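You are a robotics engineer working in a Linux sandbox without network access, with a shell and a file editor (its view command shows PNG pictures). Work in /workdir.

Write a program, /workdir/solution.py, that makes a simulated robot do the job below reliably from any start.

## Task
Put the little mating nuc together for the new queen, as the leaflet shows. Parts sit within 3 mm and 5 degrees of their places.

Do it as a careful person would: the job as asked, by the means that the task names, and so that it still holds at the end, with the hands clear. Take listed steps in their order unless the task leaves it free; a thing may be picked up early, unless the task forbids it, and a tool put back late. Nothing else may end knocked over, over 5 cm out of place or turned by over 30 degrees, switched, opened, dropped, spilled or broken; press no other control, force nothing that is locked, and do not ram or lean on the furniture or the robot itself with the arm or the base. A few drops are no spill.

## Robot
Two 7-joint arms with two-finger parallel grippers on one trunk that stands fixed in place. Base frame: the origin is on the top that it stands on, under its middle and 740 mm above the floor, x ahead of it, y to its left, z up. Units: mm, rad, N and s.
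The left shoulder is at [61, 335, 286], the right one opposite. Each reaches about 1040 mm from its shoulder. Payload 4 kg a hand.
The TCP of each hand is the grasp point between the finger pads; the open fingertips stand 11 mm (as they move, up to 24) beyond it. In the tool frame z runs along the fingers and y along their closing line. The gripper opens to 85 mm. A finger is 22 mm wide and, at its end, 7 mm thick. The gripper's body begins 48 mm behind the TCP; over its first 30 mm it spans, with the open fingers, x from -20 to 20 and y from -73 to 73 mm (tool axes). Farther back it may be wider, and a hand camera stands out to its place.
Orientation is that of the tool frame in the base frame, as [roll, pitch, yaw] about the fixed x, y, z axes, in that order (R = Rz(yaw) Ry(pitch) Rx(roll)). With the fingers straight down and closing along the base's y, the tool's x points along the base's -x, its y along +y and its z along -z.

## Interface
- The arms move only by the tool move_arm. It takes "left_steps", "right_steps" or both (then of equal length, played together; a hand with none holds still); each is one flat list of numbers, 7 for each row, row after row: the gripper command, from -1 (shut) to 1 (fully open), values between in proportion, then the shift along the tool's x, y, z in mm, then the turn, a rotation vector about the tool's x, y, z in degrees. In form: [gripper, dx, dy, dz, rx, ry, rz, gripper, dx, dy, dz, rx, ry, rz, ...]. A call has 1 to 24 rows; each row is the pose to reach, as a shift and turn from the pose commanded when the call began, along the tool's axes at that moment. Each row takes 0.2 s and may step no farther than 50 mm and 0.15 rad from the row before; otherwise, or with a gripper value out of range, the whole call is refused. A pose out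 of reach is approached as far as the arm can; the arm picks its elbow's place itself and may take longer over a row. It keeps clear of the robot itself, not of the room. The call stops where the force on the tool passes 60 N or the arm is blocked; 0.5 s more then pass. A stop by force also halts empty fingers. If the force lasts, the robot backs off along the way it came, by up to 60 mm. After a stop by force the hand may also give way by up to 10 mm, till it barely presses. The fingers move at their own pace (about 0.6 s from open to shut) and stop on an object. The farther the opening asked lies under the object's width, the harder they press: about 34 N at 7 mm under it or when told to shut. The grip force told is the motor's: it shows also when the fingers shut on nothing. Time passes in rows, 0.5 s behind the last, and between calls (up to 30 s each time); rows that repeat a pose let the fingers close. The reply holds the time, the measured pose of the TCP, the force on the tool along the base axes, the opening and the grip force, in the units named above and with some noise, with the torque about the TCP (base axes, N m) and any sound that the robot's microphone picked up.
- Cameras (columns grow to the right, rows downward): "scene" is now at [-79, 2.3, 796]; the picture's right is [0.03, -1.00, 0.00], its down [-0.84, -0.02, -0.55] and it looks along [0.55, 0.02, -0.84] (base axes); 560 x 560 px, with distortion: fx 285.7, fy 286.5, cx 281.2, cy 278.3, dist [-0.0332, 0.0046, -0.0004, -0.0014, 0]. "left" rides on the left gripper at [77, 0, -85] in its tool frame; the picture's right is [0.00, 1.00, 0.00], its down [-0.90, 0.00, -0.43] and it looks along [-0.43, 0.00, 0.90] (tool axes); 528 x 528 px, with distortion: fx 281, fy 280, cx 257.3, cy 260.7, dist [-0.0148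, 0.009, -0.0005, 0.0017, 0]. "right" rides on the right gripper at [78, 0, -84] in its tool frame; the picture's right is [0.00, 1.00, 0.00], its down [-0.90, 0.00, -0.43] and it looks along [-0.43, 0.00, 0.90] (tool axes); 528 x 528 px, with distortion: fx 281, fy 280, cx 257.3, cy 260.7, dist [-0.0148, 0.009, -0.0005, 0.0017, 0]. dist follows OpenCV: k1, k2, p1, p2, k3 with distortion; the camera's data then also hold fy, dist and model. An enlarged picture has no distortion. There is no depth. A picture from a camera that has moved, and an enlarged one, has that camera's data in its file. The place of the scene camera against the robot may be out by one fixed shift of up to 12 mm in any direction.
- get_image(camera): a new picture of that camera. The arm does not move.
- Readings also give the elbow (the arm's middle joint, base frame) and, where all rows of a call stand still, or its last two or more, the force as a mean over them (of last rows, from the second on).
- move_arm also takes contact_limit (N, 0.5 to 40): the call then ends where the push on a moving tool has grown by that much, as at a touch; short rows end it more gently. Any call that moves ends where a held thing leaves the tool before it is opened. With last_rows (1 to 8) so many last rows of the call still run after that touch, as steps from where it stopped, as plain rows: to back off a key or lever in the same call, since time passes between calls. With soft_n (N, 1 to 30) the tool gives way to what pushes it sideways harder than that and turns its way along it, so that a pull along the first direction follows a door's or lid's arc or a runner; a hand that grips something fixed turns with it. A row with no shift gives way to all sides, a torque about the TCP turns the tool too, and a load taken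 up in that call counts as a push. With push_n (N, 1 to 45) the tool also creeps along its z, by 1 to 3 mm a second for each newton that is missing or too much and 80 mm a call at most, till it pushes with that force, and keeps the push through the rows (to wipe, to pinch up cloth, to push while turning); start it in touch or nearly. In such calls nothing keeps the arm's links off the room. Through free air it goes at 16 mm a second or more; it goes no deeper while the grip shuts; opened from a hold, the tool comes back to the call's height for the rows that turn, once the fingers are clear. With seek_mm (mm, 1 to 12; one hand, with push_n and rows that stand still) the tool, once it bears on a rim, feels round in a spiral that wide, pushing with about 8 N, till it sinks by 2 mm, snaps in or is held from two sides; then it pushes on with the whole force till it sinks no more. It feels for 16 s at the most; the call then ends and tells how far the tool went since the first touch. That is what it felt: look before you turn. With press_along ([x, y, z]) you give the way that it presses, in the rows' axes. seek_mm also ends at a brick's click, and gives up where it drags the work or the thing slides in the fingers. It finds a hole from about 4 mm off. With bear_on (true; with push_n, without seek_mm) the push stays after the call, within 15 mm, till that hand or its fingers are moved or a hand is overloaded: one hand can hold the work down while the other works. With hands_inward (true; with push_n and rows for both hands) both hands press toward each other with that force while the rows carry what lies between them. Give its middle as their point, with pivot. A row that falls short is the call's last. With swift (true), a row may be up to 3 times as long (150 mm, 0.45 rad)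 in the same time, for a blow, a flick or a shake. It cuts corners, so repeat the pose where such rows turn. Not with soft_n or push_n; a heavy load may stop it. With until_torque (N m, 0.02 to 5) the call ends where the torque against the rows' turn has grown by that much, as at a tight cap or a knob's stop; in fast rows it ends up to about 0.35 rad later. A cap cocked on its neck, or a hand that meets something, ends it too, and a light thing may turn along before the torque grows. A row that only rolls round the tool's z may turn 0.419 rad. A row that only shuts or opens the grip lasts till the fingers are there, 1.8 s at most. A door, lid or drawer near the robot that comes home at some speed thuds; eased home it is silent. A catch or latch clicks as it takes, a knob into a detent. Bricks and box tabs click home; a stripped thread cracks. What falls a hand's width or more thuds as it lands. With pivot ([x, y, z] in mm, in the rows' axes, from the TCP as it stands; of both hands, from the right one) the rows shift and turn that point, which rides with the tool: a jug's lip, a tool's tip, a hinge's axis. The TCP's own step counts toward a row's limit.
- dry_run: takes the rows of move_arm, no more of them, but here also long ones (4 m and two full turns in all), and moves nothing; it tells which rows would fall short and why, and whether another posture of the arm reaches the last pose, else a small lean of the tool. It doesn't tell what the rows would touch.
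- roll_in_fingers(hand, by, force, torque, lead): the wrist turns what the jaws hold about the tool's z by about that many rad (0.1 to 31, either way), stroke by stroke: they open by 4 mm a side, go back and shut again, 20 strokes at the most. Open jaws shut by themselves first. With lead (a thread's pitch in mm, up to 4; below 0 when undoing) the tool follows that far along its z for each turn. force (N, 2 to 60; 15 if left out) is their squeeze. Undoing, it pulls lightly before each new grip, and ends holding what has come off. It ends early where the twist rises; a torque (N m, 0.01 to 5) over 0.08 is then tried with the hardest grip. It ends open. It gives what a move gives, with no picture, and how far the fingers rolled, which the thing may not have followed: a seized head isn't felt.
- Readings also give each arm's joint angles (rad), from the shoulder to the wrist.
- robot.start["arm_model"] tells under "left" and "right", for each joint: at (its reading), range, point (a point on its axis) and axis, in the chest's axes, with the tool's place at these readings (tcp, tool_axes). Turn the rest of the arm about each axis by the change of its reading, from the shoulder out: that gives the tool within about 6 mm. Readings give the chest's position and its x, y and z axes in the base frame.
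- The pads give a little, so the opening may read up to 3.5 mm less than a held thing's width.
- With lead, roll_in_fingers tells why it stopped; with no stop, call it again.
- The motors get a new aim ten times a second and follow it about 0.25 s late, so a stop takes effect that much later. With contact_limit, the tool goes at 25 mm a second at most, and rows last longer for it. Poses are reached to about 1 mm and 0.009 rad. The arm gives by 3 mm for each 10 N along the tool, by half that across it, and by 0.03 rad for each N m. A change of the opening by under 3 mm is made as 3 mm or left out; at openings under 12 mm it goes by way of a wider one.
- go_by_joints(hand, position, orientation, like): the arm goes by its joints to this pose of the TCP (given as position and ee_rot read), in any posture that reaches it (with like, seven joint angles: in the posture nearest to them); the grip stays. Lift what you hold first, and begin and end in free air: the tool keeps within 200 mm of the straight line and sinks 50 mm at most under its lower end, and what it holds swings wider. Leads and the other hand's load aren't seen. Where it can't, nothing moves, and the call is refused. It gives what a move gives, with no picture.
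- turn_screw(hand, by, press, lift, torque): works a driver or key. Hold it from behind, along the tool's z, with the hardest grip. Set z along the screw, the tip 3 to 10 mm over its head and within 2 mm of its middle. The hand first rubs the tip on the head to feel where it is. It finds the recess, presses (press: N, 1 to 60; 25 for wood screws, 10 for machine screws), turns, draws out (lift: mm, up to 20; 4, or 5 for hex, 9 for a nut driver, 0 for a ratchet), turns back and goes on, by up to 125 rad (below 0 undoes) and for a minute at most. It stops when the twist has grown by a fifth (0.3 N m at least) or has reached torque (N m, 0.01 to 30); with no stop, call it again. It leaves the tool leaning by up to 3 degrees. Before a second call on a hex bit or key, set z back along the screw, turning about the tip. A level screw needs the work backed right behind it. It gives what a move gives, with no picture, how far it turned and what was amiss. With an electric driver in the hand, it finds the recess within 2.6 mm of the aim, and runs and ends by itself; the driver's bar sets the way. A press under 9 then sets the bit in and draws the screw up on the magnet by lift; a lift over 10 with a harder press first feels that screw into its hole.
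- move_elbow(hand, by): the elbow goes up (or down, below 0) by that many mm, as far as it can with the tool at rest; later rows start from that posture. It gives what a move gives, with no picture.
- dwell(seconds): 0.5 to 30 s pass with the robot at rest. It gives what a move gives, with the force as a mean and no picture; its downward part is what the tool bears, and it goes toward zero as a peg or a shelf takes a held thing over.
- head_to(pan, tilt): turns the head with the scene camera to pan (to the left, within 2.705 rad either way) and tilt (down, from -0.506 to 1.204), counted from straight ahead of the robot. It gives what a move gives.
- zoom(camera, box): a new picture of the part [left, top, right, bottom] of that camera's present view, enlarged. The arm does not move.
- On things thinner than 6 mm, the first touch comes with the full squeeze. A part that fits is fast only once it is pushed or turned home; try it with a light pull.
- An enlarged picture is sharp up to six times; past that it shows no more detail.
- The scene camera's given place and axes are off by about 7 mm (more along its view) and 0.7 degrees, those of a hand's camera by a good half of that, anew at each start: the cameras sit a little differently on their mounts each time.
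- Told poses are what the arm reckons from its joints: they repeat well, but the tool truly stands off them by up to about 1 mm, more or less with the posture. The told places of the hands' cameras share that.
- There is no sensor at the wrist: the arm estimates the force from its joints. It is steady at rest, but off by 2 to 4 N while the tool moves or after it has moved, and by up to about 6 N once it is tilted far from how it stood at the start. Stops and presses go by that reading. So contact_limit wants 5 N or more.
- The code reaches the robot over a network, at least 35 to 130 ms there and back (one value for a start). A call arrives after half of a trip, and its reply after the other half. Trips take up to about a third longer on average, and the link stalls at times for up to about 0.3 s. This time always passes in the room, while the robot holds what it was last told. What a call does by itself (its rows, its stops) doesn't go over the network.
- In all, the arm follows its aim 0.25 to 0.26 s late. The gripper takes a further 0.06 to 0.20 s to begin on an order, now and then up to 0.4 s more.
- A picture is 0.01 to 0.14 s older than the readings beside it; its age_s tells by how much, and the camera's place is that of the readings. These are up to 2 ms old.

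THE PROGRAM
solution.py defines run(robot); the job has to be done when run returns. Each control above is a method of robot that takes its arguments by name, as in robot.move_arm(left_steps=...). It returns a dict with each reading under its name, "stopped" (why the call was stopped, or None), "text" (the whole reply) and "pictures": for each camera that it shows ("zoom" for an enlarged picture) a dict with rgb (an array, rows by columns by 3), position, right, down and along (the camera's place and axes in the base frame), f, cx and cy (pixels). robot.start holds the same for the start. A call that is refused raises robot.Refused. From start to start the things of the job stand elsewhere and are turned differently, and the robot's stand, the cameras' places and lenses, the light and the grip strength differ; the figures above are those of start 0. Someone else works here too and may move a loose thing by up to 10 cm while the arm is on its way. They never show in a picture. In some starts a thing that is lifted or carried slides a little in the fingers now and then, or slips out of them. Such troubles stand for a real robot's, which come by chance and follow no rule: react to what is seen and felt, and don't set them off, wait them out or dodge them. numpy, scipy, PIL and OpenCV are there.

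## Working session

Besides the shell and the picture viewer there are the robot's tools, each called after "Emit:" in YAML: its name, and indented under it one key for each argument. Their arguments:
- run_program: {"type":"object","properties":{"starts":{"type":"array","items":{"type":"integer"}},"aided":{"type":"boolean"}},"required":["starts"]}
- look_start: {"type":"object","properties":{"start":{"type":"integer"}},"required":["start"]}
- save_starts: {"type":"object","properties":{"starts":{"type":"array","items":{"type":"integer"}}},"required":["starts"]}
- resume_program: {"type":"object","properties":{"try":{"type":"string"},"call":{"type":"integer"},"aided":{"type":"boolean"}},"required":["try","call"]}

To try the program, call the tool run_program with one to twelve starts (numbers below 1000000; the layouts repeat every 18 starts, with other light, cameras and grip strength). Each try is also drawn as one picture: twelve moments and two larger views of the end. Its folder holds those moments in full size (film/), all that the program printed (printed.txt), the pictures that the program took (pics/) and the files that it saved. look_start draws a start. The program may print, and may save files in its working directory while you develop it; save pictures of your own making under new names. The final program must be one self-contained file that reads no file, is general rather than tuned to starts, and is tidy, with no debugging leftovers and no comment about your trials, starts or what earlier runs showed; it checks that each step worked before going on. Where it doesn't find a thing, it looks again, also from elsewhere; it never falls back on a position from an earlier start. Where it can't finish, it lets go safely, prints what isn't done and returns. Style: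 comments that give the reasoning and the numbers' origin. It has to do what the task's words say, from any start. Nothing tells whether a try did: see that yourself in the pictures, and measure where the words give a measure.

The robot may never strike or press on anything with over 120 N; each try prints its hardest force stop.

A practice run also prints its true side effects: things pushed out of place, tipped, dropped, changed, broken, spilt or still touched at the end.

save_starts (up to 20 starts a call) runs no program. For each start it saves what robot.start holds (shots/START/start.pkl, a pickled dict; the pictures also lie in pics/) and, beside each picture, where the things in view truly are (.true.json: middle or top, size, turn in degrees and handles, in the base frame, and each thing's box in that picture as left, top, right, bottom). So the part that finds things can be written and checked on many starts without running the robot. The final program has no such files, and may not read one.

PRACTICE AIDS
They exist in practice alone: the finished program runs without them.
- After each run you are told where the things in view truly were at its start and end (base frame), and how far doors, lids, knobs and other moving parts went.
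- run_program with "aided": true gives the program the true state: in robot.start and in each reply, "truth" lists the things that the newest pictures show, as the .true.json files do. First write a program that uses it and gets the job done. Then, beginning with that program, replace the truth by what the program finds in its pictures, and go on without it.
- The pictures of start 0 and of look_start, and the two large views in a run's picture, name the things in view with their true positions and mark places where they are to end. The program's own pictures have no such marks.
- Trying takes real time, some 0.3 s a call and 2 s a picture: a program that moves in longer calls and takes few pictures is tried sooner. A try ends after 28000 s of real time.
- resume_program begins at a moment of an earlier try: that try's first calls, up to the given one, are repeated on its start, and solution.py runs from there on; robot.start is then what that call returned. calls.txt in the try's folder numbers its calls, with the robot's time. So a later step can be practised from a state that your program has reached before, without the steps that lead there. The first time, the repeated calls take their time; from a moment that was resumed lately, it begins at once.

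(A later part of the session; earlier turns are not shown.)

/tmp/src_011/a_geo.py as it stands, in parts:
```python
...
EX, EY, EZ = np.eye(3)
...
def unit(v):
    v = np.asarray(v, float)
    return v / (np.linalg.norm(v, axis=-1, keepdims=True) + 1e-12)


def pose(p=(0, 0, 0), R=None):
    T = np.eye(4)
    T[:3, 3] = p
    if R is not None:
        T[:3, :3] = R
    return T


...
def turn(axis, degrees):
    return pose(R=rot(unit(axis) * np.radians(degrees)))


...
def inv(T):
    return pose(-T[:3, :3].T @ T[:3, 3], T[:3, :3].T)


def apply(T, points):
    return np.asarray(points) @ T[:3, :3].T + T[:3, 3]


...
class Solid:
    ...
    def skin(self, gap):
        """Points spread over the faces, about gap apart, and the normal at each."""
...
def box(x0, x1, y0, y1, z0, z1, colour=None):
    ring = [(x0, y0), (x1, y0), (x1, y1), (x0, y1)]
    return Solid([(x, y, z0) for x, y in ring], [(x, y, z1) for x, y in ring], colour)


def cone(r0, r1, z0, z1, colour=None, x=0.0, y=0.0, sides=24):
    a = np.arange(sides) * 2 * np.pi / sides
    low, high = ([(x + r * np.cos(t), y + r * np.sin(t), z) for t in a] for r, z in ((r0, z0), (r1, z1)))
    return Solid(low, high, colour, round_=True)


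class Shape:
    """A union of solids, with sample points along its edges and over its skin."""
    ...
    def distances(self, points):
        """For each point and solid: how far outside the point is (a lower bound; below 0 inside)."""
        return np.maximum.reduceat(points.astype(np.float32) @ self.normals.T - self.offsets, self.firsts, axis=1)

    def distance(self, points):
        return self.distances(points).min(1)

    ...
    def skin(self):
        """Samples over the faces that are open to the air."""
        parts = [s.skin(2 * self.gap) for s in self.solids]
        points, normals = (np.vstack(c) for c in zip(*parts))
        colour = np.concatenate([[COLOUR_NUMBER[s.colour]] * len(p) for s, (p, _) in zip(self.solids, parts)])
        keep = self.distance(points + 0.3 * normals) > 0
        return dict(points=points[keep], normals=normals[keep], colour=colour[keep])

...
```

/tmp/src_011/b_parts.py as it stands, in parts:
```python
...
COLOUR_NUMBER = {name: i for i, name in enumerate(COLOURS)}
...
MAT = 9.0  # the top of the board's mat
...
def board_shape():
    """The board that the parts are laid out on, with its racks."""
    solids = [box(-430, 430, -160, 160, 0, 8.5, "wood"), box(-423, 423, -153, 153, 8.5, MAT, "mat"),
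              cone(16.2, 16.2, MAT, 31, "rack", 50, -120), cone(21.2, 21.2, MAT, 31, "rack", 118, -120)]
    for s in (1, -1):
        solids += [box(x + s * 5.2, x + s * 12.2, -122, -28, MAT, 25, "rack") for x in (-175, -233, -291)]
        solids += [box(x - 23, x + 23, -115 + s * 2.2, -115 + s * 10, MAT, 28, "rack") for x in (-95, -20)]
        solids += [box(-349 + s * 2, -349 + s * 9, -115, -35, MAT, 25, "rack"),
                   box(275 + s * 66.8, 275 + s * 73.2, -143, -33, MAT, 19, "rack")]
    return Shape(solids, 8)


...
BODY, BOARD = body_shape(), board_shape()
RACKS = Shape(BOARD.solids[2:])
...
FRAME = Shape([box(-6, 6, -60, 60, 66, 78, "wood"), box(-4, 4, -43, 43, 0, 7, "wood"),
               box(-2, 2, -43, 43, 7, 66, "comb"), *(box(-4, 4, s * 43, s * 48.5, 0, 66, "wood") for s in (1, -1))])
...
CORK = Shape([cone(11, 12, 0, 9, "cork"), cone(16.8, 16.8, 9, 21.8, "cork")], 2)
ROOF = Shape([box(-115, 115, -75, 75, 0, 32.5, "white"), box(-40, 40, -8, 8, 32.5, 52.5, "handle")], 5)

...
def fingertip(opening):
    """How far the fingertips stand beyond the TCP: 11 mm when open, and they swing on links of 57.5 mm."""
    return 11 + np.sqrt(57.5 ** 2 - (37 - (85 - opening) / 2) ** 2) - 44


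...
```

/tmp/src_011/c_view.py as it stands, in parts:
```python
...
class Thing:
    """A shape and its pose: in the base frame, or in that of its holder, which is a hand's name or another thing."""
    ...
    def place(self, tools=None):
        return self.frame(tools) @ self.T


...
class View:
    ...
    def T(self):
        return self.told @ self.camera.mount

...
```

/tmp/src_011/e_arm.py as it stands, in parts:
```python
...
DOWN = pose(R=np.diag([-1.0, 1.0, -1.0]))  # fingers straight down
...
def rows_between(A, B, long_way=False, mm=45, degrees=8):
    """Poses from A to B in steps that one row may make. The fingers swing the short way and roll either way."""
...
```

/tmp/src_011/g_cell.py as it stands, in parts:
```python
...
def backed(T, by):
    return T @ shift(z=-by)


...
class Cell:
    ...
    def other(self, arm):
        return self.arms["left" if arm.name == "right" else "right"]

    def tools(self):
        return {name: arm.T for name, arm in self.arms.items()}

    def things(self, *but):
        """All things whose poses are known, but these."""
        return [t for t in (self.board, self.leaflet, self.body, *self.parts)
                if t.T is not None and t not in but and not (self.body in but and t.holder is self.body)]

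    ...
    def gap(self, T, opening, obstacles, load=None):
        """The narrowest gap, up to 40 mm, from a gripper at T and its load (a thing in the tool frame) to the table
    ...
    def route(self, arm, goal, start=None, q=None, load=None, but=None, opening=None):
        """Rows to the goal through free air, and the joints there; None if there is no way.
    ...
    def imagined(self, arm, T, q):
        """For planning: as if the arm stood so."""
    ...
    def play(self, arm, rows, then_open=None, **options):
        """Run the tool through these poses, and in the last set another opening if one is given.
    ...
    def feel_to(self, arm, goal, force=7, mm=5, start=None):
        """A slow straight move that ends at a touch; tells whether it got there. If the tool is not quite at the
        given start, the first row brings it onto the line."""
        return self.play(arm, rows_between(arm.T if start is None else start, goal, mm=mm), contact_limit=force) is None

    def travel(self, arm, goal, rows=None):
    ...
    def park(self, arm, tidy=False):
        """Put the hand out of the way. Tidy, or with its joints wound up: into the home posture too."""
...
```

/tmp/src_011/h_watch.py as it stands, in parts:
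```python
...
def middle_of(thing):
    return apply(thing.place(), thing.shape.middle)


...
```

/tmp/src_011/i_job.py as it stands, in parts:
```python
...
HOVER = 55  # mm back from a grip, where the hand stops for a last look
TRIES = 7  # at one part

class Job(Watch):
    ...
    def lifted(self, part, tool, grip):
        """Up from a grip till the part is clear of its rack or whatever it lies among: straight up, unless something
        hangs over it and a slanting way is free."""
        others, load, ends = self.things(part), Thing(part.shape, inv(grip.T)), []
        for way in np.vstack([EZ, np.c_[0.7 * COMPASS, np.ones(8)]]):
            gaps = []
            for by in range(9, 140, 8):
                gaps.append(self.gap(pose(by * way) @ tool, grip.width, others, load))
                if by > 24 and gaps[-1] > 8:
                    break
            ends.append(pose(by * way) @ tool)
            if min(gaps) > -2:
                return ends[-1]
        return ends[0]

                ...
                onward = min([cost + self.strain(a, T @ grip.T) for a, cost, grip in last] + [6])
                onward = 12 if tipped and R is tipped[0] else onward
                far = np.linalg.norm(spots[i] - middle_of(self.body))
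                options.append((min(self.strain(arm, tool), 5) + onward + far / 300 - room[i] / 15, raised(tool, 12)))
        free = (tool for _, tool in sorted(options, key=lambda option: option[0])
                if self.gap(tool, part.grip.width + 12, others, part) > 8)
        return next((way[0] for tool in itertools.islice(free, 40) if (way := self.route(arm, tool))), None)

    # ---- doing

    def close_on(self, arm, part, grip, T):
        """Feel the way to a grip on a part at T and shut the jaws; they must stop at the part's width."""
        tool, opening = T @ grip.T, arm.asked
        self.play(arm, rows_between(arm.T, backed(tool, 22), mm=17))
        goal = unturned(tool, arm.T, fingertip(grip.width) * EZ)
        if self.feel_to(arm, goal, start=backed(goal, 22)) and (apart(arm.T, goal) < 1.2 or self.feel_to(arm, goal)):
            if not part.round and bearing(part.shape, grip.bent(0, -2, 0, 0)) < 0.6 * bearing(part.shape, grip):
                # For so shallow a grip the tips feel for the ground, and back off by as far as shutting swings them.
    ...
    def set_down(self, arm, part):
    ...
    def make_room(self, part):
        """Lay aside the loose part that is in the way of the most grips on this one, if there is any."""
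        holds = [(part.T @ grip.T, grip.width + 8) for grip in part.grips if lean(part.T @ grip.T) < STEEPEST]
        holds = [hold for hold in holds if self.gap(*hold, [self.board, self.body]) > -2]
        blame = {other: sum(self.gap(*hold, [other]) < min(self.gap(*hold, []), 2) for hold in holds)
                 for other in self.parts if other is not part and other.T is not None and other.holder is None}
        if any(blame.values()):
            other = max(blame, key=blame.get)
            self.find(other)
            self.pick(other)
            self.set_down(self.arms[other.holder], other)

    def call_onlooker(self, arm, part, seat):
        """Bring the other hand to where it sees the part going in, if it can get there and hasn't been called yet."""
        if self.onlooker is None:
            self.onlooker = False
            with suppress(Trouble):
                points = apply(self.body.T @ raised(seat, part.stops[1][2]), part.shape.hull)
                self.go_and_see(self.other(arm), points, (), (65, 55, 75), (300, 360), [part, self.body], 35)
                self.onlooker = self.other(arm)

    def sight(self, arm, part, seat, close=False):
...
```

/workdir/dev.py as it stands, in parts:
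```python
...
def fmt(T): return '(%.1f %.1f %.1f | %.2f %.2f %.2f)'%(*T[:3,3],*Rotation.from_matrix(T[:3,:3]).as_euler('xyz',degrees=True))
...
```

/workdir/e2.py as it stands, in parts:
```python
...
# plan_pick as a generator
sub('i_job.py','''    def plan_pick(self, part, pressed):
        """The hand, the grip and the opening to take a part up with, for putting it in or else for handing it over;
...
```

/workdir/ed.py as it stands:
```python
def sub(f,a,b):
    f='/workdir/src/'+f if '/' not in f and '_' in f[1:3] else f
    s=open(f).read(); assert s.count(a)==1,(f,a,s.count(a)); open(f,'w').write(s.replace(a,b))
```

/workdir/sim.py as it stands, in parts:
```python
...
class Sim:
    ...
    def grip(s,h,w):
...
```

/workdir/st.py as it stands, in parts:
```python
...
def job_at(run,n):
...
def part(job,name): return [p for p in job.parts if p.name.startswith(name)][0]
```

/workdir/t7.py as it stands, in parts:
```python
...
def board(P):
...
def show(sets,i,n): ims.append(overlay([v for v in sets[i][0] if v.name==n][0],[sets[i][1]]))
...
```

View /workdir/m.png

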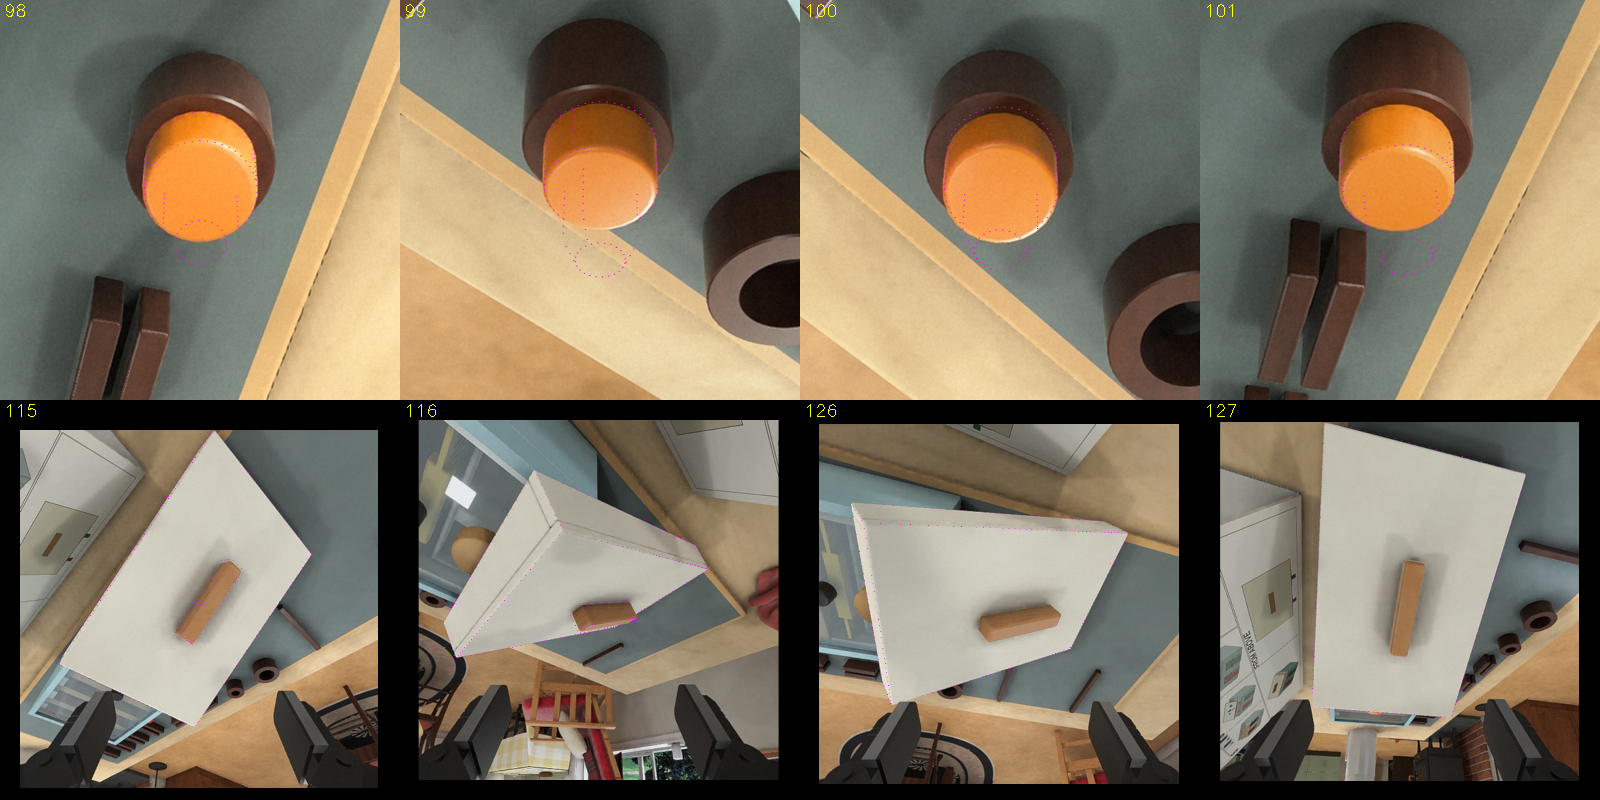

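```bash
cd /workdir; sed -n 78,232p src/a_geo.py
```

```text
# ---------------------------------------------------------------- shapes made of convex solids

class Solid:
    """A convex solid between two matching polygons; round ones show no creases along their side."""

    def __init__(self, low, high, colour, round_=False):
        self.low, self.high = np.array(low, float), np.array(high, float)
        self.colour, self.round = colour, round_
        self.corners = np.vstack([self.low, self.high])
        middle = self.corners.mean(0)
        anchors = np.vstack([self.low, self.low[:1], self.high[:1]])
        cap = np.cross(self.low[1] - self.low[0], self.low[2] - self.low[1])
        normals = unit(np.vstack([np.cross(np.roll(self.low, -1, 0) - self.low, self.high - self.low), cap, cap]))
        self.normals = normals * np.sign(np.sum(normals * (anchors - middle), 1))[:, None]
        self.offsets = np.sum(self.normals * anchors, 1)

    def edges(self):
        """Each edge as (start, end, normal of one face, normal of the other, is it a crease)."""
        n, N = len(self.low), self.normals
        for i in range(n):
            j = (i + 1) % n
            yield self.low[i], self.low[j], N[i], N[n], True
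            yield self.high[i], self.high[j], N[i], N[n + 1], True
            yield self.low[i], self.high[i], N[i], N[i - 1], not self.round

    def skin(self, gap):
        """Points spread over the faces, about gap apart, and the normal at each."""
        def spread(length):
            count = max(1, int(round(length / gap)))
            return (np.arange(count) + 0.5) / count

        n, points, normals = len(self.low), [], []
        for i in range(n):
            a, b, c, d = self.low[i], self.low[(i + 1) % n], self.high[i], self.high[(i + 1) % n]
            side = np.linalg.norm(b - a)
            if self.round and i % max(1, int(gap / side)):
                continue
            for u in spread(side):
                for v in spread(np.linalg.norm(c - a)):
                    points.append((a + u * (b - a)) * (1 - v) + (c + u * (d - c)) * v)
                    normals.append(self.normals[i])
        for ring, normal in ((self.low, self.normals[n]), (self.high, self.normals[n + 1])):
            e1 = unit(ring[1] - ring[0])
            e2 = np.cross(normal, e1)
            u, v = (ring - ring[0]) @ e1, (ring - ring[0]) @ e2
            for a in u.min() + spread(np.ptp(u)) * np.ptp(u):
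                for b in v.min() + spread(np.ptp(v)) * np.ptp(v):
                    p = ring[0] + a * e1 + b * e2
                    if np.all(self.normals @ p - self.offsets < 1e-6):
                        points.append(p)
                        normals.append(normal)
        return np.array(points), np.array(normals)


def box(x0, x1, y0, y1, z0, z1, colour=None):
    ring = [(x0, y0), (x1, y0), (x1, y1), (x0, y1)]
    return Solid([(x, y, z0) for x, y in ring], [(x, y, z1) for x, y in ring], colour)


def cone(r0, r1, z0, z1, colour=None, x=0.0, y=0.0, sides=24):
    a = np.arange(sides) * 2 * np.pi / sides
    low, high = ([(x + r * np.cos(t), y + r * np.sin(t), z) for t in a] for r, z in ((r0, z0), (r1, z1)))
    return Solid(low, high, colour, round_=True)


class Shape:
    """A union of solids, with sample points along its edges and over its skin."""

    def __init__(self, solids, gap=3.0, holes=(), clear=False):
        self.solids, self.gap, self.holes, self.clear = solids, gap, holes, clear
        self.normals = np.vstack([s.normals for s in solids]).astype(np.float32)
        self.offsets = np.concatenate([s.offsets for s in solids]).astype(np.float32)
        self.firsts = np.cumsum([0] + [len(s.offsets) for s in solids[:-1]])
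        self.corners = np.vstack([s.corners for s in solids])
        self.low, self.high = self.corners.min(0), self.corners.max(0)
        self.middle = (self.low + self.high) / 2
        self.radius = np.linalg.norm(self.corners - self.middle, axis=1).max()

    def distances(self, points):
        """For each point and solid: how far outside the point is (a lower bound; below 0 inside)."""
        return np.maximum.reduceat(points.astype(np.float32) @ self.normals.T - self.offsets, self.firsts, axis=1)

    def distance(self, points):
        return self.distances(points).min(1)

    def entries(self, starts, ends, inset=0.0):
        """For each line and solid: at which share of the line it enters the solid, or inf."""
        first = np.atleast_2d(starts).astype(np.float32) @ self.normals.T - self.offsets + np.float32(inset)
        rate = ends.astype(np.float32) @ self.normals.T - self.offsets + np.float32(inset) - first
        rate[np.abs(rate) < 1e-6] = 1e-6
        cross = -first / rate
        enter = np.maximum(np.maximum.reduceat(np.where(rate < 0, cross, 0), self.firsts, axis=1), 0)
        leave = np.minimum(np.minimum.reduceat(np.where(rate > 0, cross, 1), self.firsts, axis=1), 1)
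        return np.where(enter < leave, enter, np.inf)

    def hides(self, eye, points, inset=0.15):
        """Which of the points does the shape hide from the eye?"""
        return self.entries(eye, points, inset).min(1) < np.inf

    def colour_on(self, starts, ends):
        """The number of the first colour that each line meets, or -1."""
        entries = self.entries(starts, ends)
        numbers = np.array([COLOUR_NUMBER[s.colour] for s in self.solids])
        return np.where(entries.min(1) < np.inf, numbers[entries.argmin(1)], -1)

    @cached_property
    def edges(self):
        """Samples along the edges, without the seams where solids of one colour join."""
        rows = []
        for solid in self.solids:
            for a, b, n1, n2, crease in solid.edges():
                count = max(1, int(round(np.linalg.norm(b - a) / self.gap)))
                rows += [(a + (k + 0.5) / count * (b - a), unit(b - a), n1, n2, crease, solid.colour)
                         for k in range(count)]
        points, along, n1, n2, crease, colour = (np.array(c) for c in zip(*rows))
        alike = colour[:, None] == np.array([s.colour for s in self.solids])
        keep = self.distance(points) > -0.05
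        for side in (n1 - 0.5 * n2, n2 - 0.5 * n1):
            keep &= ~np.any((self.distances(points + 0.3 * side) < 0) & alike, axis=1) | ~crease
        edges = dict(points=points[keep], along=along[keep], n1=n1[keep], n2=n2[keep], crease=crease[keep],
                     colour=colour[keep])
        for x, y, z, r in self.holes:
            a = np.linspace(0, 2 * np.pi, int(4 * np.pi * r / self.gap), endpoint=False)
            out = np.c_[np.cos(a), np.sin(a), 0 * a]
            ring = dict(points=(x, y, z) + r * out, along=np.cross(EZ, out), n1=np.tile(EZ, (len(a), 1)), n2=-out,
                        crease=np.ones(len(a), bool), colour=np.full(len(a), self.solids[0].colour))
            edges = {key: np.concatenate([edges[key], ring[key]]) for key in edges}
        return edges

    @cached_property
    def skin(self):
        """Samples over the faces that are open to the air."""
        parts = [s.skin(2 * self.gap) for s in self.solids]
        points, normals = (np.vstack(c) for c in zip(*parts))
        colour = np.concatenate([[COLOUR_NUMBER[s.colour]] * len(p) for s, (p, _) in zip(self.solids, parts)])
        keep = self.distance(points + 0.3 * normals) > 0
        return dict(points=points[keep], normals=normals[keep], colour=colour[keep])

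    @cached_property
    def spots(self):
        """A few skin samples, and how much of the shape's picture each stands for when seen from each direction."""
        pick = RANDOM.permutation(len(self.skin["points"]))[:int(100 + self.radius / 2)]
        points, normals, colour = (self.skin[key][pick] for key in ("points", "normals", "colour"))
        shares = np.array([np.maximum(normals @ d, 0) * ~self.hides(points + 1000 * d, points) for d in DIRECTIONS])
        return points, colour, (shares / shares.sum(1).max()).astype(np.float32)

    @cached_property
    def hull(self):
        corners = self.corners[ConvexHull(self.corners).vertices]
        return corners[np.unique(np.argmax(DIRECTIONS[::4] @ (corners - self.middle).T, 1))]

    @cached_property
    def probes(self):
        """Points enough to tell whether the shape touches something."""
        edge = self.edges["points"]
```

```bash
cd /workdir; python lg.py 011_start48 | tail -9; python lg.py 011_start48 12-13 60 full | sed -E 's/( 0\.[0-9]{2}){8,}/ .../' | cut -c1-230
```

```text
8 crown board t 408 433 entries 1 
9 cork t 438 448 entries 0 'the cork has left the fingers'
10 cell plug t 451 470 entries 2 
11 cork t 473 508 entries 0 'the left hand got no proper grip on the cork'
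12 cork t 510 559 entries 0 'the left hand got no proper grip on the cork'
13 cork t 561 584 entries 0 'the left hand got no proper grip on the cork'
14 cork t 586 614 entries 0 'the left hand got no proper grip on the cork'
15 cork t 617 673 entries 0 'the left hand got no proper grip on the cork'
16 cork t 675 704 entries 0 'the left hand got no proper grip on the cork'

cork v105r v106r v107l v108l v109l v110l v111s
 best cork spot 0.21 0.21 0.21 0.17 0.15 0.07 0.07 (586.4 224.8 22.8|-0.2 -1.0 99.3) v112l v113l
 best cork inspect 0.02 0.02 0.02 0.01 (586.5 224.2 22.2|-1.6 -2.6 100.4)
 best cork inspect ... (585.1 223.1 52.9|-177.3 4.2 -126.3)
 best cork inspect ... (585.2 223.2 53.3|-177.3 4.3 -128.8)
== plan cork left w 24 40 cost 3.0 (0.0 0.0 -17.1|0.0 0.0 -30.0) lean 5 0.5s
#323 t551 l travel<reach_for n=5 (580.5 221.2 126.3|175.6 2.9 138.6) err [1.3 0. 1.1] 0.40 F [-1.6 1.6 2.9] o40.3  v114l 0.39 d0.4 (585.3 223.1 53.2|175.0 -0.8 108.9) inbody (-168.3 -154.8 43.6|175.0 -0.8 -73.4)
#325 t552 l close_on n=3 (580.9 221.7 90.9|175.5 1.8 139.0) err [-1.3 0.2 -1.3] 0.31 F [-0.7 1.5 3. ] o40.3 
#326 t555 l feel_to n=5 (582.8 222.8 70.4|175.5 1.8 139.0) err [-1.2 0.3 0.1] 0.00 F [-0.9 0.3 4. ] o40.3 
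#327 t555 l feel_to n=1 (584.6 222.4 70.7|175.5 1.8 139.0) err [ 0.6 -0.1 0.4] 0.00 F [-0.9 1.9 2.3] o40.3 
#328 t556 l jaws n=1 (584.6 222.5 70.7|175.5 1.8 139.0) err [0. 0.1 0. ] 0.00 F [-0.9 2. 2.2] o0.0 
#329 t558 l jaws n=1 (584.6 222.5 70.6|175.5 1.8 139.0) err [ 0. 0. -0.1] 0.00 F [-0.9 1.9 2.3] o40.0 
#330 t559 l close_on n=3 (580.1 220.3 125.4|175.1 1.7 138.6) err [0.4 0.1 0.3] 0.27 F [-0.4 1.1 1.5] o40.0 
!!!! Trouble('the left hand got no proper grip on the cork')

cork v115l v116l
 best cork inspect 0.43 0.03 0.03 0.02 (586.6 224.0 53.2|-178.9 0.2 104.1)
 best cork inspect ... (587.0 224.7 53.2|-176.8 2.4 103.8)
 best cork inspect ... (587.0 224.7 53.2|-176.9 2.3 104.1)
== plan cork left w 24 40 cost 3.0 (0.0 0.0 -17.1|0.0 0.0 150.0) lean 4 1.0s
#336 t578 l travel<reach_for n=10 (590.2 227.6 125.5|-176.2 -1.9 170.5) err [ 0.1 -0.9 0.3] 0.50 F [-0.8 1.1 1.3] o40.3  v117l 0.51 d0.4 (587.1 224.6 53.4|176.2 0.1 -39.7) inbody (-170.2 -156.2 43.8|176.2 0.2 138.0)
#338 t579 l close_on n=2 (589.1 227.0 92.1|-176.9 -2.1 170.8) err [ 0.3 0.5 -0.3] 0.60 F [-1.3 0.6 2. ] o40.3 
#339 t581 l feel_to n=5 (587.9 225.2 69.7|-176.8 -2.1 170.8) err [ 0. -0.1 -0.8] 0.13 F [-1.5 2.2 2.3] o40.3 
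#340 t582 l jaws n=1 (587.6 225.4 70.2|-176.9 -2.1 170.8) err [-0.3 0.2 0.5] 0.13 F [0. 1.8 2.7] o0.0 
#341 t583 l jaws n=1 (587.6 225.4 70.2|-176.9 -2.1 170.8) err [0. 0. 0.] 0.00 F [-0.1 1.8 2.8] o40.0 
#342 t584 l close_on n=3 (589.7 228.1 126.3|-177.0 -1.7 170.3) err [-0.5 -0. 0.9] 0.31 F [-1.2 0.4 1.5] o40.0 
!!!! Trouble('the left hand got no proper grip on the cork')
```

```bash
cd /workdir; python lg.py 011_start47; python lg.py 011_start47 1-3 90 full | sed -E 's/( 0\.[0-9]{2}){8,}/ .../; s/the force on the tool.*asked/C/' | cut -c1-210
```

```text
0 queen excluder t 70 93 entries 0 'the queen excluder has left the fingers'
1 queen excluder t 102 117 entries 0 there is no way to take the queen excluder and put it in'
2 queen excluder t 122 198 entries 0 'the comb frame is caught on something'
3 queen excluder t 202 247 entries 0 'the comb frame has left the fingers'
4 queen excluder t 250 347 entries 7 
5 feeder t 352 385 entries 3 
6 comb frame t 388 418 entries 3 
7 comb frame t 422 448 entries 3 
8 comb frame t 451 471 entries 0 there is no way to take the comb frame and put it in'
9 comb frame t 487 496 entries 0 there is no way to take the comb frame and put it in'
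10 comb frame t 510 572 entries 0 there is no way to take the comb frame and put it in'
11 comb frame t 590 599 entries 0 there is no way to take the comb frame and put it in'
12 comb frame t 619 627 entries 0 there is no way to take the comb frame and put it in'
13 comb frame t 644 718 entries 0 there is no way to take the comb frame and put it in'
14 comb frame t 734 772 entries 0 'the right hand got no proper grip on the comb frame'

queen excluder v11r v12r
 best queen excluder spot 0.66 0.66 0.62 0.62 0.46 0.29 0.06 (255.5 -295.9 23.7|-2.8 85.6 42.5) v13r v14r
 best queen excluder inspect 0.55 0.44 0.08 0.07 (255.6 -295.7 24.6|-1.7 85.5 43.5)
 best queen excluder inspect 0.55 0.55 0.44 0.42 (255.6 -295.6 24.6|-1.7 85.5 43.5)
 best queen excluder inspect 0.55 0.55 0.44 0.42 (255.6 -295.6 24.6|-1.7 85.5 43.5)
== no plan 0.1s
== no plan 1.5s
!!!! Hemmed('there is no way to take the queen excluder and put it in')

queen excluder v15r v16r v17r v18l v19l v20l v21s
 best queen excluder spot 0.63 0.63 0.56 0.56 0.25 0.21 0.07 (256.0 -297.1 24.9|9.5 -85.4 -144.3) v22r v23r
 best queen excluder inspect 0.58 0.47 0.09 0.05 (255.5 -296.2 23.9|2.0 -85.2 -136.8)
 best queen excluder inspect 0.58 0.58 0.47 0.47 (255.5 -296.2 23.9|2.0 -85.2 -136.8)
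 best queen excluder inspect 0.58 0.58 0.47 0.47 (255.5 -296.2 23.9|2.0 -85.2 -136.8)
== no plan 0.1s
== no plan 2.7s
== plan comb frame left w 12 28 cost 0.0 (0.0 0.0 94.5|180.0 0.0 90.0) lean 1 0.3s
#71 t190 l travel<reach_for<make_room n=30 (318.1 -232.9 158.5|179.1 0.6 135.6) err [ 0.2 1.3 -0.8] 0.47 F [ 1.4 -1.1 -0.5] o27.6  v24l 0.58 d6.0 (321.9 -230.5 12.3|-0.4 -0.1 45.1) inbody (160.2 -233.9 3.1|-0.4
#73 t191 l close_on<make_room n=2 (321.2 -230.3 129.1|-179.9 0.7 135.0) err [ 0. -0.3 0.3] 0.32 F [ 1.6 -0.9 0.5] o27.6 
#74 t192 l feel_to<make_room n=5 (321.6 -230.2 106.7|-179.9 0.7 135.0) err [ 0.3 -0.2 -0.1] 0.00 F [ 2.4 -2. -0.7] o27.6 
#75 t194 l jaws<make_room n=1 (321.4 -230.1 106.7|-179.9 0.7 135.0) err [-0.2 0.1 0. ] 0.00 F [ 2.3 -2.6 -0.7] o12.0 
#76 t195 l feel_to<make_room n=3 (322.2 -226.0 108.4|-179.8 0.4 135.0) err [ -5.3 -2. -10.6] 0.31 F [ 3.3 -0.7 1.7] o12.0 STOP 3
#77 t196 l jaws<let_go<make_room n=1 (320.9 -226.1 107.3|-179.7 0.4 134.9) err [-1.3 -0.1 -1.1] 0.16 F [1.5 0.3 0.5] o28.1 
#78 t198 l let_go<make_room n=4 (321.9 -224.5 162.6|-179.4 0.3 135.0) err [1.1 1.1 0.3] 0.35 F [ 0.7 -2.3 -0.2] o85.2 
!!!! Trouble('the comb frame is caught on something')

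queen excluder v25r v26r
 best queen excluder inspect 0.50 0.50 0.50 0.40 (258.1 -292.0 24.4|1.7 -85.5 -136.8)
 best queen excluder inspect 0.50 0.49 0.40 0.40 (258.1 -292.0 24.4|1.7 -85.5 -136.7)
 best queen excluder inspect 0.50 0.49 0.40 0.40 (258.1 -292.0 24.4|1.7 -85.5 -136.7)
== no plan 0.1s
== no plan 1.5s v27r v28r
 best comb frame inspect<make_room 0.32 0.32 0.24 0.06 (324.1 -225.9 8.7|0.2 -1.8 45.2)
 best comb frame inspect<make_room 0.32 0.32 0.16 0.10 (324.1 -225.9 8.7|0.2 -1.8 45.2)
 best comb frame inspect<make_room 0.33 0.32 0.16 0.10 (324.1 -225.9 8.7|0.2 -1.8 45.2)
== plan comb frame left w 12 28 cost 0.0 (0.0 0.0 94.5|180.0 0.0 -90.0) lean 2 0.2s
#90 t233 l travel<reach_for<make_room n=16 (321.8 -229.3 160.3|-178.5 0.1 -44.8) err [0.5 0.2 2.2] 0.25 F [ 0.6 -1.2 -1. ] o27.6  v29l 0.72 d0.7 (324.4 -226.2 8.5|0.0 -2.2 45.1) inbody (158.2 -229.3 -0.7|0.1 -2
#92 t235 l close_on<make_room n=3 (322.2 -228.7 124.4|-177.8 0.1 -44.8) err [ 0.9 0.7 -0.5] 0.13 F [ 0.3 -0.6 0.9] o27.6 
#93 t237 l feel_to<make_room n=5 (321.3 -229.9 102.4|-177.9 0.0 -44.8) err [-0.6 -1.1 -0.5] 0.16 F [ 0. -0.8 0.5] o27.6 
#94 t238 l feel_to<make_room n=1 (321.1 -228.6 103.6|-177.9 0.0 -44.8) err [-0.8 0.2 0.7] 0.16 F [ 1.1 -1.4 0.1] o27.6 
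#95 t239 l jaws<make_room n=1 (322.2 -228.9 103.5|-177.6 0.4 -44.8) err [ 1.1 -0.3 -0.1] 0.49 F [-0.1 -1.6 -0.2] o12.4 
#96 t240 l feel_to<make_room n=3 (321.9 -229.1 118.0|-177.5 0.4 -44.8) err [-0.3 -0.2 -0.5] 0.11 F [ 0.7 -0.5 -1.4] o12.4 
#97 t241 l travel<make_room n=2 (322.4 -228.7 145.4|-177.6 0.2 -44.8) err [0.2 0.2 0.9] 0.17 F [ 0. 1.8 -1.3] o12.4  v30l 0.63 d0.7 slid (-0.6 0.0 0.2|0.0 0.6 0.0) inbody (158.4 -228.5 41.7|-0.3 -2.3 98.6)
#99 t245 l set_down<make_room n=8 (286.4 -46.0 229.0|179.9 0.3 -44.9) err [-1.2 0.8 -0.7] 0.32 F [ 0.1 -1.6 -2.3] o12.4 
 DROP comb frame (-9.2 -152.5 125.2|-0.2 0.2 98.5)
#100 t247 l set_down<make_room n=1 (286.9 -46.3 228.9|180.0 0.5 -44.9) err [ 0.5 -0.3 -0.1] 0.18 F [ 0.1 -1.7 -2.5] o0.0 STOP exc
!!!! Trouble('the comb frame has left the fingers')
```

View /workdir/runs/011_start47/film.png

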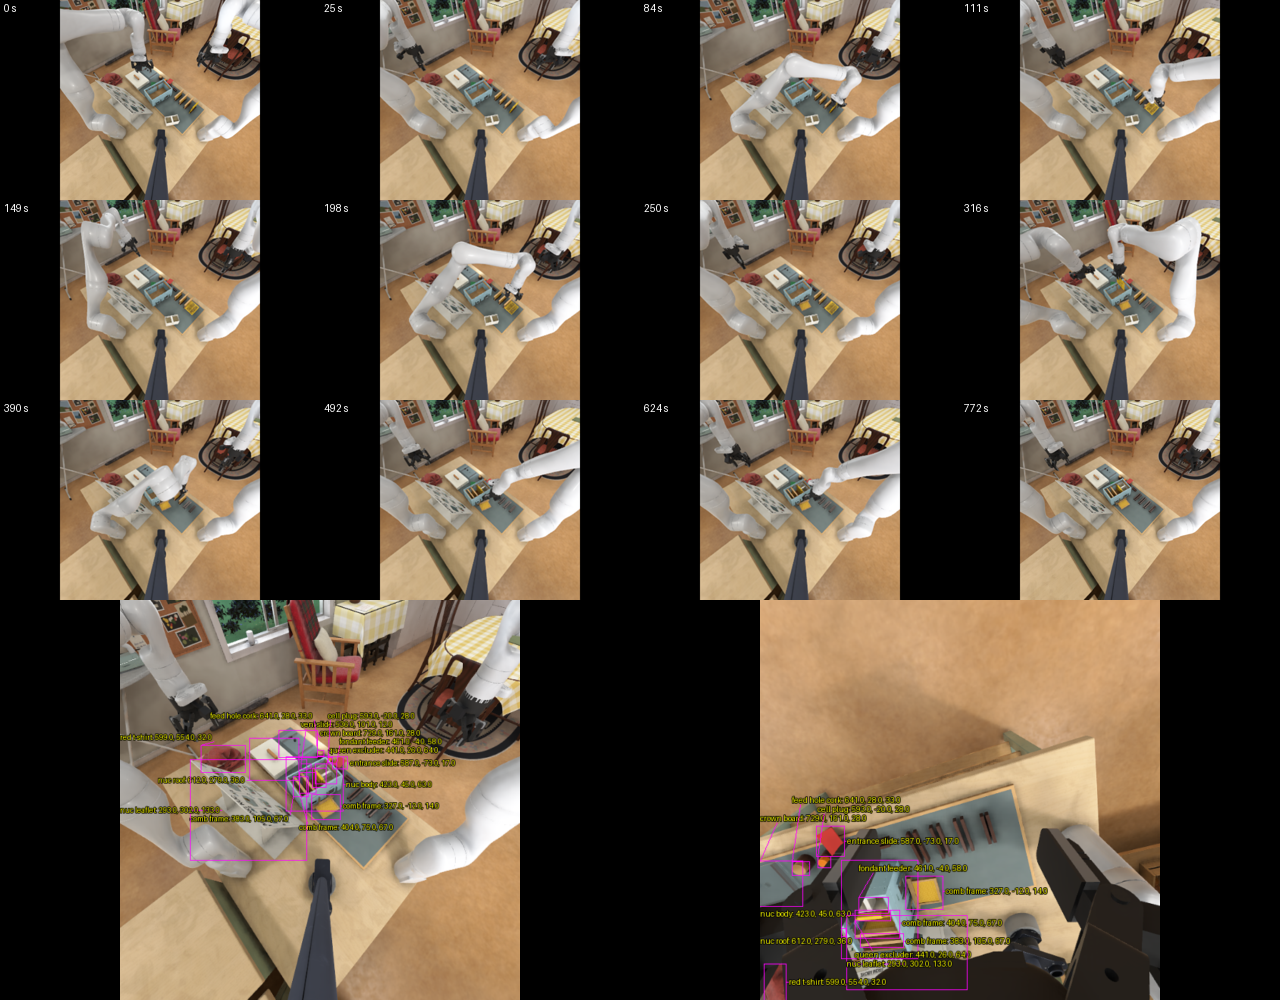

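```bash
cd /workdir; export OMP_NUM_THREADS=1 OPENBLAS_NUM_THREADS=1; python - <<'E'
from ed import sub
sub('a_geo.py','''    """A union of solids, with sample points along its edges and over its skin."""

    def __init__(self, solids, gap=3.0, holes=(), clear=False):
        self.solids, self.gap, self.holes, self.clear = solids, gap, holes, clear
''','''    """A union of solids, with sample points along its edges and over its skin.

    holes: round openings (x, y, z, radius) whose rims show. hollows: solids cut out of it, where another thing may
    be; they count for distances only.
    """

    def __init__(self, solids, gap=3.0, holes=(), clear=False, hollows=()):
        self.solids, self.gap, self.holes, self.clear = solids, gap, holes, clear
        self.hollow = hollows and Shape(hollows)
''')
sub('a_geo.py','''        return self.distances(points).min(1)
''','''        outside = self.distances(points).min(1)
        return np.maximum(outside, -self.hollow.distance(points)) if self.hollow else outside
''')
sub('a_geo.py','''        keep = self.distance(points) > -0.05''','''        keep = self.distances(points).min(1) > -0.05''')
sub('a_geo.py','''        keep = self.distance(points + 0.3 * normals) > 0''','''        keep = self.distances(points + 0.3 * normals).min(1) > 0''')
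sub('b_parts.py','''    return Shape(solids, 8)
''','''    return Shape(solids, 8, hollows=[cone(9, 9, MAT, 45, x=50, y=-120), cone(13.5, 13.5, MAT, 45, x=118, y=-120)])
''')
sub('b_parts.py','''box(-40, 40, -8, 8, 32.5, 52.5, "handle")], 5)''','''box(-40, 40, -8, 8, 32.5, 52.5, "handle")], 5,
             hollows=[box(-110, 110, -70, 70, -20, 22)])''')
sub('i_job.py','''        others, load, ends = self.things(part), Thing(part.shape, inv(grip.T)), []
''','''        others, load, ends = self.things(part), Thing(part.shape, inv(grip.T)), []
        least = min(self.gap(tool, grip.width, others, load), 0) - 2  # an overlap at the start is the pose's error
''')
sub('i_job.py','''            if min(gaps) > -2:
''','''            if min(gaps) > least:
''')
sub('i_job.py','''TRIES = 7''','''TRIES = 9''')
E
grep -n "\.distance(" src/c_view.py src/d_find.py; python lg.py 011_start47 14-14 30 full | sed -E 's/( 0\.[0-9]{2}){8,}/ .../; s/the force on the tool.*asked/C/' | cut -c1-210; cat ri.py; for r in 44 50; do grep -B1 "has left the fingers" runs/011_start$r/log.txt | grep " t[0-9]" | cut -c1-150; done
```

```text
src/d_find.py:173:            gaps.append(other.shape.distance(apply(inv(T), points)).min())
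src/d_find.py:174:            gaps.append(thing.shape.distance(apply(inv(thing.T) @ T, other.shape.probes)).min())

comb frame v103r v104r
 best comb frame inspect 0.61 0.59 0.59 0.12 (274.1 -43.3 14.6|-51.5 87.3 -24.6)
 best comb frame inspect 0.60 0.58 0.13 0.12 (274.2 -43.4 14.6|-50.1 87.3 -23.3)
 best comb frame inspect 0.60 0.58 0.13 0.12 (274.2 -43.4 14.7|-50.2 87.3 -23.3)
== no plan 1.4s
== plan comb frame right w 78 85 cost 5.0 (-11.8 -42.4 37.7|-82.2 0.0 -83.6) lean 10 11.2s
#308 t759 r travel<reach_for n=4 (319.4 -71.4 83.5|-170.2 4.4 -62.8) err [-0.7 0.3 0.2] 0.33 F [-0.7 1.2 1.5] o84.8  v105r 0.64 d3.0 (273.2 -41.5 13.7|-55.6 87.8 -28.6) inbody (-19.3 -164.9 4.2|-56.0 87.7 24.4)
#310 t760 r close_on n=3 (324.1 -65.5 48.9|-171.2 4.7 -62.9) err [ 0.8 -0.5 -0.4] 0.26 F [0. 0.9 0.2] o84.8 
#311 t762 r feel_to n=5 (325.3 -62.6 27.9|-171.2 4.7 -62.9) err [-0.4 -0.7 0.2] 0.00 F [ 0.4 -0.4 2.4] o84.8 
#312 t763 r feel_to n=5 (325.2 -62.4 27.9|-171.1 4.8 -62.9) err [-1.2 -1.5 6.8] 0.16 F [0.4 1.1 2.1] o84.8 STOP 3
#313 t764 r close_on n=1 (325.3 -62.2 31.1|-171.1 4.8 -62.8) err [0.4 0.7 0. ] 0.13 F [-0.4 1.3 0.2] o84.8 
#314 t766 r jaws n=1 (319.8 -65.0 41.4|-171.4 4.2 -62.4) err [-5.5 -2.8 10.3] 0.77 F [-4.3 -1.8 8.4] o0.0 STOP 1
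#315 t767 r jaws n=1 (319.6 -65.1 41.1|-171.3 4.2 -62.4) err [-0.2 -0.1 -0.3] 0.06 F [0.6 1.1 0.8] o85.2 
#316 t769 r close_on n=3 (321.4 -68.9 79.6|-170.8 5.0 -62.9) err [ 1.5 0.8 -2.2] 0.48 F [-0.2 1.3 0.6] o85.2 
!!!! Trouble('the right hand got no proper grip on the comb frame')

# replay every inspection of a part in stored runs: ri.py name RUN...
from st import *
import re
name=sys.argv[1]; ims=[]
for run in sys.argv[2:]:
    log=open(f'runs/{run}/log.txt').read()
    for m in re.finditer(r'((?:#\d+ view \d+ \w+ inspect.*\n(?:#\d+ t.*\n)*)+) +best (%s[a-z ]*?) inspect\S* (.*)\n +best .*? inspect\S* ([\d. ]+)(\(.*)'%name,log):
        ns=[int(x) for x in re.findall(r'view (\d+)',m[1])]
        job,v=job_at(run,ns[0]); p=part(job,name); it=iter(ns)
        k=[job.board,job.leaflet,job.body,*job.parts].index(p); p.T=v.state[k][0]
        if name=="crown" and tilt(p.T)>90: p.T=p.T@turn(EX,180)@shift(30,5)@turn(EZ,180)
        job.go_and_see=job.park=lambda *a,**k:None; job.look=lambda *a:load_view(job.d,next(it),job)
        t=time.process_time(); job.inspect(p)
        print(run,ns,'old',m[4][:5],m[5],'new %.2f'%agreement(p.views,p,job.things()),fmt(p.T),'tilt %.0f'%tilt(p.T),'%.0fs'%(time.process_time()-t),flush=True)
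#105 t190 r travel<insert n=10 (361.6 -173.9 230.5|180.0 -0.9 -44.8) err [ -47.  -208.9   -2.3] 0.50 F [-0.6  0.5  1.4] o0.0 [ 1.2  0.2  0.9  2.  -0.2
#236 t414 r hand_over n=1 (495.8 -192.3 172.1|-179.8 9.0 7.3) err [ 0.1  0.  -0.1] 0.00 F [-0.6  1.4  0.2] o0.0  STOP exc
#36 t107 r insert n=1 (464.1 -6.7 239.2|-179.4 0.6 172.8) err [-0.2  0.4  0. ] 0.24 F [-1.2 -1.   0.7] o0.0  STOP exc
#121 t246 r insert n=1 (471.9 -27.9 232.3|-180.0 -0.4 -5.1) err [ 0.  -0.1 -0.4] 0.13 F [-0.8  0.4  1.1] o0.0  STOP exc
#127 t253 r feel_to<pick n=3 (541.6 -123.5 119.6|179.5 -0.9 1.1) err [ 0.3 -0.1  0.5] 0.16 F [-0.6  0.4 -0.8] o0.0  STOP exc
#176 t344 r feel_to<pick n=3 (548.0 -64.2 77.3|169.0 -7.4 37.4) err [ 0.6  0.3 -0.2] 0.00 F [-1.4 -0.2 -0.8] o0.0  STOP exc
```

```bash
cd /workdir; export OMP_NUM_THREADS=1 OPENBLAS_NUM_THREADS=1; python - <<'E'
from ed import sub
sub('i_job.py','''    # ---- doing
''','''    def plan_drag(self, part):
        """For a part that lies against something: a hand, its rows to 30 mm over a spot on the part, and the level
        shift by which the shut fingertips would draw the part into the open; or None."""
        others, skin, middle = self.things(part) + [self.mast], part.shape.skin, middle_of(part)
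        around, racks = [t for t in others if t is not self.board], Thing(RACKS, self.board.T)

        def gap_at(way, things):
            points = apply(pose(way) @ part.T, part.shape.probes)
            return min(t.shape.distance(apply(inv(t.place(self.tools())), points)).min() for t in things)

        least, ways = min(gap_at(0 * EX, around + [racks]), 0) - 1.5, []
        for degrees, length in itertools.product(range(0, 360, 15), (30, 60)):
            way = apply(turn(EZ, degrees), length * EX)
            inside = (BOARD.high - np.abs(apply(inv(self.board.T), middle + way)))[:2].min()
            if min(gap_at(k * way, around + [racks]) for k in (0.15, 0.4, 0.7, 1)) > least:
                ways.append((min(gap_at(way, around), inside, 60), way))
        # Firm faces that look up will do; comb and fondant would keep a dent.
        firm = ~np.isin(skin["colour"], [COLOUR_NUMBER["comb"], COLOUR_NUMBER["fondant"]])
        spots = apply(part.T, skin["points"][firm & (skin["normals"] @ part.T[2, :3] > 0.85)])
        for room, way in sorted(ways, key=lambda option: -option[0])[:4]:
            # Drawn by a spot ahead of its middle, the part follows without turning.
            ahead, aside = (spots - middle) @ unit(way), np.abs((spots - middle) @ unit(np.cross(EZ, way)))
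            for spot in spots[np.argsort(aside - ahead / 2)[:25]] if room > gap_at(0 * EX, around) + 10 else ():
                for arm, yaw in itertools.product(self.arms.values(), range(0, 360, 45)):
                    tool = backed(pose(spot) @ turn(EZ, yaw) @ DOWN, fingertip(0))
                    if min(self.gap(pose(k * way) @ tool, 0, around) for k in (0, 0.5, 1)) > 5:
                        with self.imagined(self.other(arm), *self.other(arm).parked):
                            if self.route(arm, backed(tool, 30)):
                                return arm, tool, way
        return None

    # ---- doing
''')
sub('i_job.py','''        """For a part that lies against something: a hand, its rows to 30 mm over a spot on the part, and the level
        shift by which the shut fingertips would draw the part into the open; or None."""''','''        """For a part that lies against something: a hand, its pose with the shut fingertips on the part, and the level
        shift that would draw the part into the open; or None."""''')
sub('i_job.py','''        """Lay aside the loose part that is in the way of the most grips on this one, if there is any."""''','''        """Lay aside the loose part that is in the way of the most grips on this one; if there is none, draw this one
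        away from what it lies against."""''')
sub('i_job.py','''            self.set_down(self.arms[other.holder], other)
''','''            self.set_down(self.arms[other.holder], other)
        elif plan := self.plan_drag(part):
            arm, tool, way = plan
            self.park(self.other(arm))
            arm.asked = 0
            self.travel(arm, backed(tool, 30))
            if not self.feel_to(arm, backed(tool, -8), force=5, mm=3):
                self.play(arm, [arm.T] * 3 + rows_between(arm.T, pose(way) @ arm.T, mm=6), push_n=6)
                part.T, part.views = pose(way) @ part.T, []
            self.play(arm, rows_between(arm.T, backed(arm.T, HOVER), mm=20))
''')
E
cat > q12.py <<'E'
from st import *
job,v=job_at('011_start47',104); p=[p for p in job.parts if p.shape is FRAME and p.holder is None][0]; print(fmt(inv(job.body.T)@p.T))
t=time.time(); arm,tool,way=job.plan_drag(p); print(arm.name,fmt(inv(p.T)@tool),way@job.body.T[:3,:3],time.time()-t)
E
python q12.py; python ri.py cork 011_start48 | cut -c1-170; python ri.py roof 011_start49 | head -3| cut -c1-170;  python ri.py cell 011_start51 | head -4| cut -c1-170
```

```text
(-17.1 -165.3 5.2 | -50.63 87.19 29.59)
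left (-28.2 -16.2 4.2 | 93.86 63.05 95.54) [  8.72 -59.36  -0.01] 0.4272348880767822
011_start48 [102, 103] old 0.43  (586.5 223.6 53.2|177.8 -0.7 179.6) new 0.60 (586.5 224.6 22.5 | -1.85 0.01 169.70) tilt 2 4s
011_start48 [112, 113] old 0.39  (585.1 223.1 52.9|-177.3 4.2 -126.3) new 0.54 (586.4 224.2 22.2 | -1.40 -2.63 101.22) tilt 3 5s
011_start48 [115, 116] old 0.43  (587.0 224.7 53.2|-176.8 2.4 103.8) new 0.56 (586.2 224.0 22.4 | -0.37 0.40 -54.90) tilt 1 5s
011_start48 [118, 119] old 0.48  (586.5 224.0 53.3|179.9 0.5 -41.3) new 0.65 (586.1 224.2 22.6 | 0.21 0.82 -0.24) tilt 1 4s
011_start48 [128, 129] old 0.40  (585.4 223.4 53.1|176.3 2.2 150.3) new 0.59 (586.4 224.1 22.3 | -0.44 0.89 -106.80) tilt 1 5s
011_start48 [131, 132] old 0.44  (586.9 223.7 53.3|179.8 -1.6 151.3) new 0.64 (586.2 224.1 22.5 | 1.41 -0.13 69.31) tilt 1 3s
011_start49 [115, 116] old 0.02  (520.8 209.8 72.5|-0.1 -33.3 -132.0) new 0.51 (520.8 209.8 72.5 | -0.13 -33.34 -132.01) tilt 33 2s
011_start49 [117, 118] old 0.02  (520.9 209.8 72.4|0.5 33.3 48.0) new 0.51 (520.9 209.8 72.4 | 0.53 33.30 47.97) tilt 33 2s
011_start49 [126, 127] old 0.02  (533.1 222.8 99.5|179.5 -33.1 -132.0) new 0.52 (521.0 209.7 72.2 | 0.52 33.12 48.05) tilt 33 2s
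011_start51 [98, 99] old 0.26  (590.6 -24.9 63.5|178.7 -0.4 131.4) new 0.26 (590.9 -24.6 63.2 | 179.70 0.00 -152.66) tilt 180 6s
011_start51 [100, 101] old 0.25  (592.7 -24.3 63.0|178.1 -4.9 -156.1) new 0.27 (592.8 -24.4 63.0 | 174.46 0.00 -89.01) tilt 174 6s
011_start51 [109, 110] old 0.02  (590.5 -24.4 11.4|0.3 -0.3 38.5) new 0.48 (590.5 -24.4 11.4 | 0.23 -0.32 38.41) tilt 0 5s
011_start51 [111, 112] old 0.02  (591.1 -25.2 11.4|-1.1 -1.3 -8.3) new 0.55 (590.4 -24.5 11.1 | -0.04 0.17 -8.09) tilt 0 5sTraceback (most recent call last):
  File "/workdir/ri.py", line 14, in <module>
    print(run,ns,'old',m[4][:5],m[5],'new %.2f'%agreement(p.views,p,job.things()),fmt(p.T),'tilt %.0f'%tilt(p.T),'%.0fs'%(time.process_time()-t),flush=True)
    ~~~~~^^^^^^^^^^^^^^^^^^^^^^^^^^^^^^^^^^^^^^^^^^^^^^^^^^^^^^^^^^^^^^^^^^^^^^^^^^^^^^^^^^^^^^^^^^^^^^^^^^^^^^^^^^^^^^^^^^^^^^^^^^^^^^^^^^^^^^^^^^^^^^^^^^^
BrokenPipeError: [Errno 32] Broken pipe
Exception ignored on flushing sys.stdout:
BrokenPipeError: [Errno 32] Broken pipe
Traceback (most recent call last):
  File "/workdir/ri.py", line 14, in <module>
    print(run,ns,'old',m[4][:5],m[5],'new %.2f'%agreement(p.views,p,job.things()),fmt(p.T),'tilt %.0f'%tilt(p.T),'%.0fs'%(time.process_time()-t),flush=True)
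    ~~~~~^^^^^^^^^^^^^^^^^^^^^^^^^^^^^^^^^^^^^^^^^^^^^^^^^^^^^^^^^^^^^^^^^^^^^^^^^^^^^^^^^^^^^^^^^^^^^^^^^^^^^^^^^^^^^^^^^^^^^^^^^^^^^^^^^^^^^^^^^^^^^^^^^^^
BrokenPipeError: [Errno 32] Broken pipe
Exception ignored on flushing sys.stdout:
BrokenPipeError: [Errno 32] Broken pipe
```

Emit:
save_starts:
  starts: [47,49,51]

```text
shots/47: start.pkl, pics/000_scene.true.json, pics/000_right.true.json, pics/000_left.true.json
shots/49: start.pkl, pics/000_scene.true.json, pics/000_right.true.json, pics/000_left.true.json
shots/51: start.pkl, pics/000_scene.true.json, pics/000_right.true.json, pics/000_left.true.json
```

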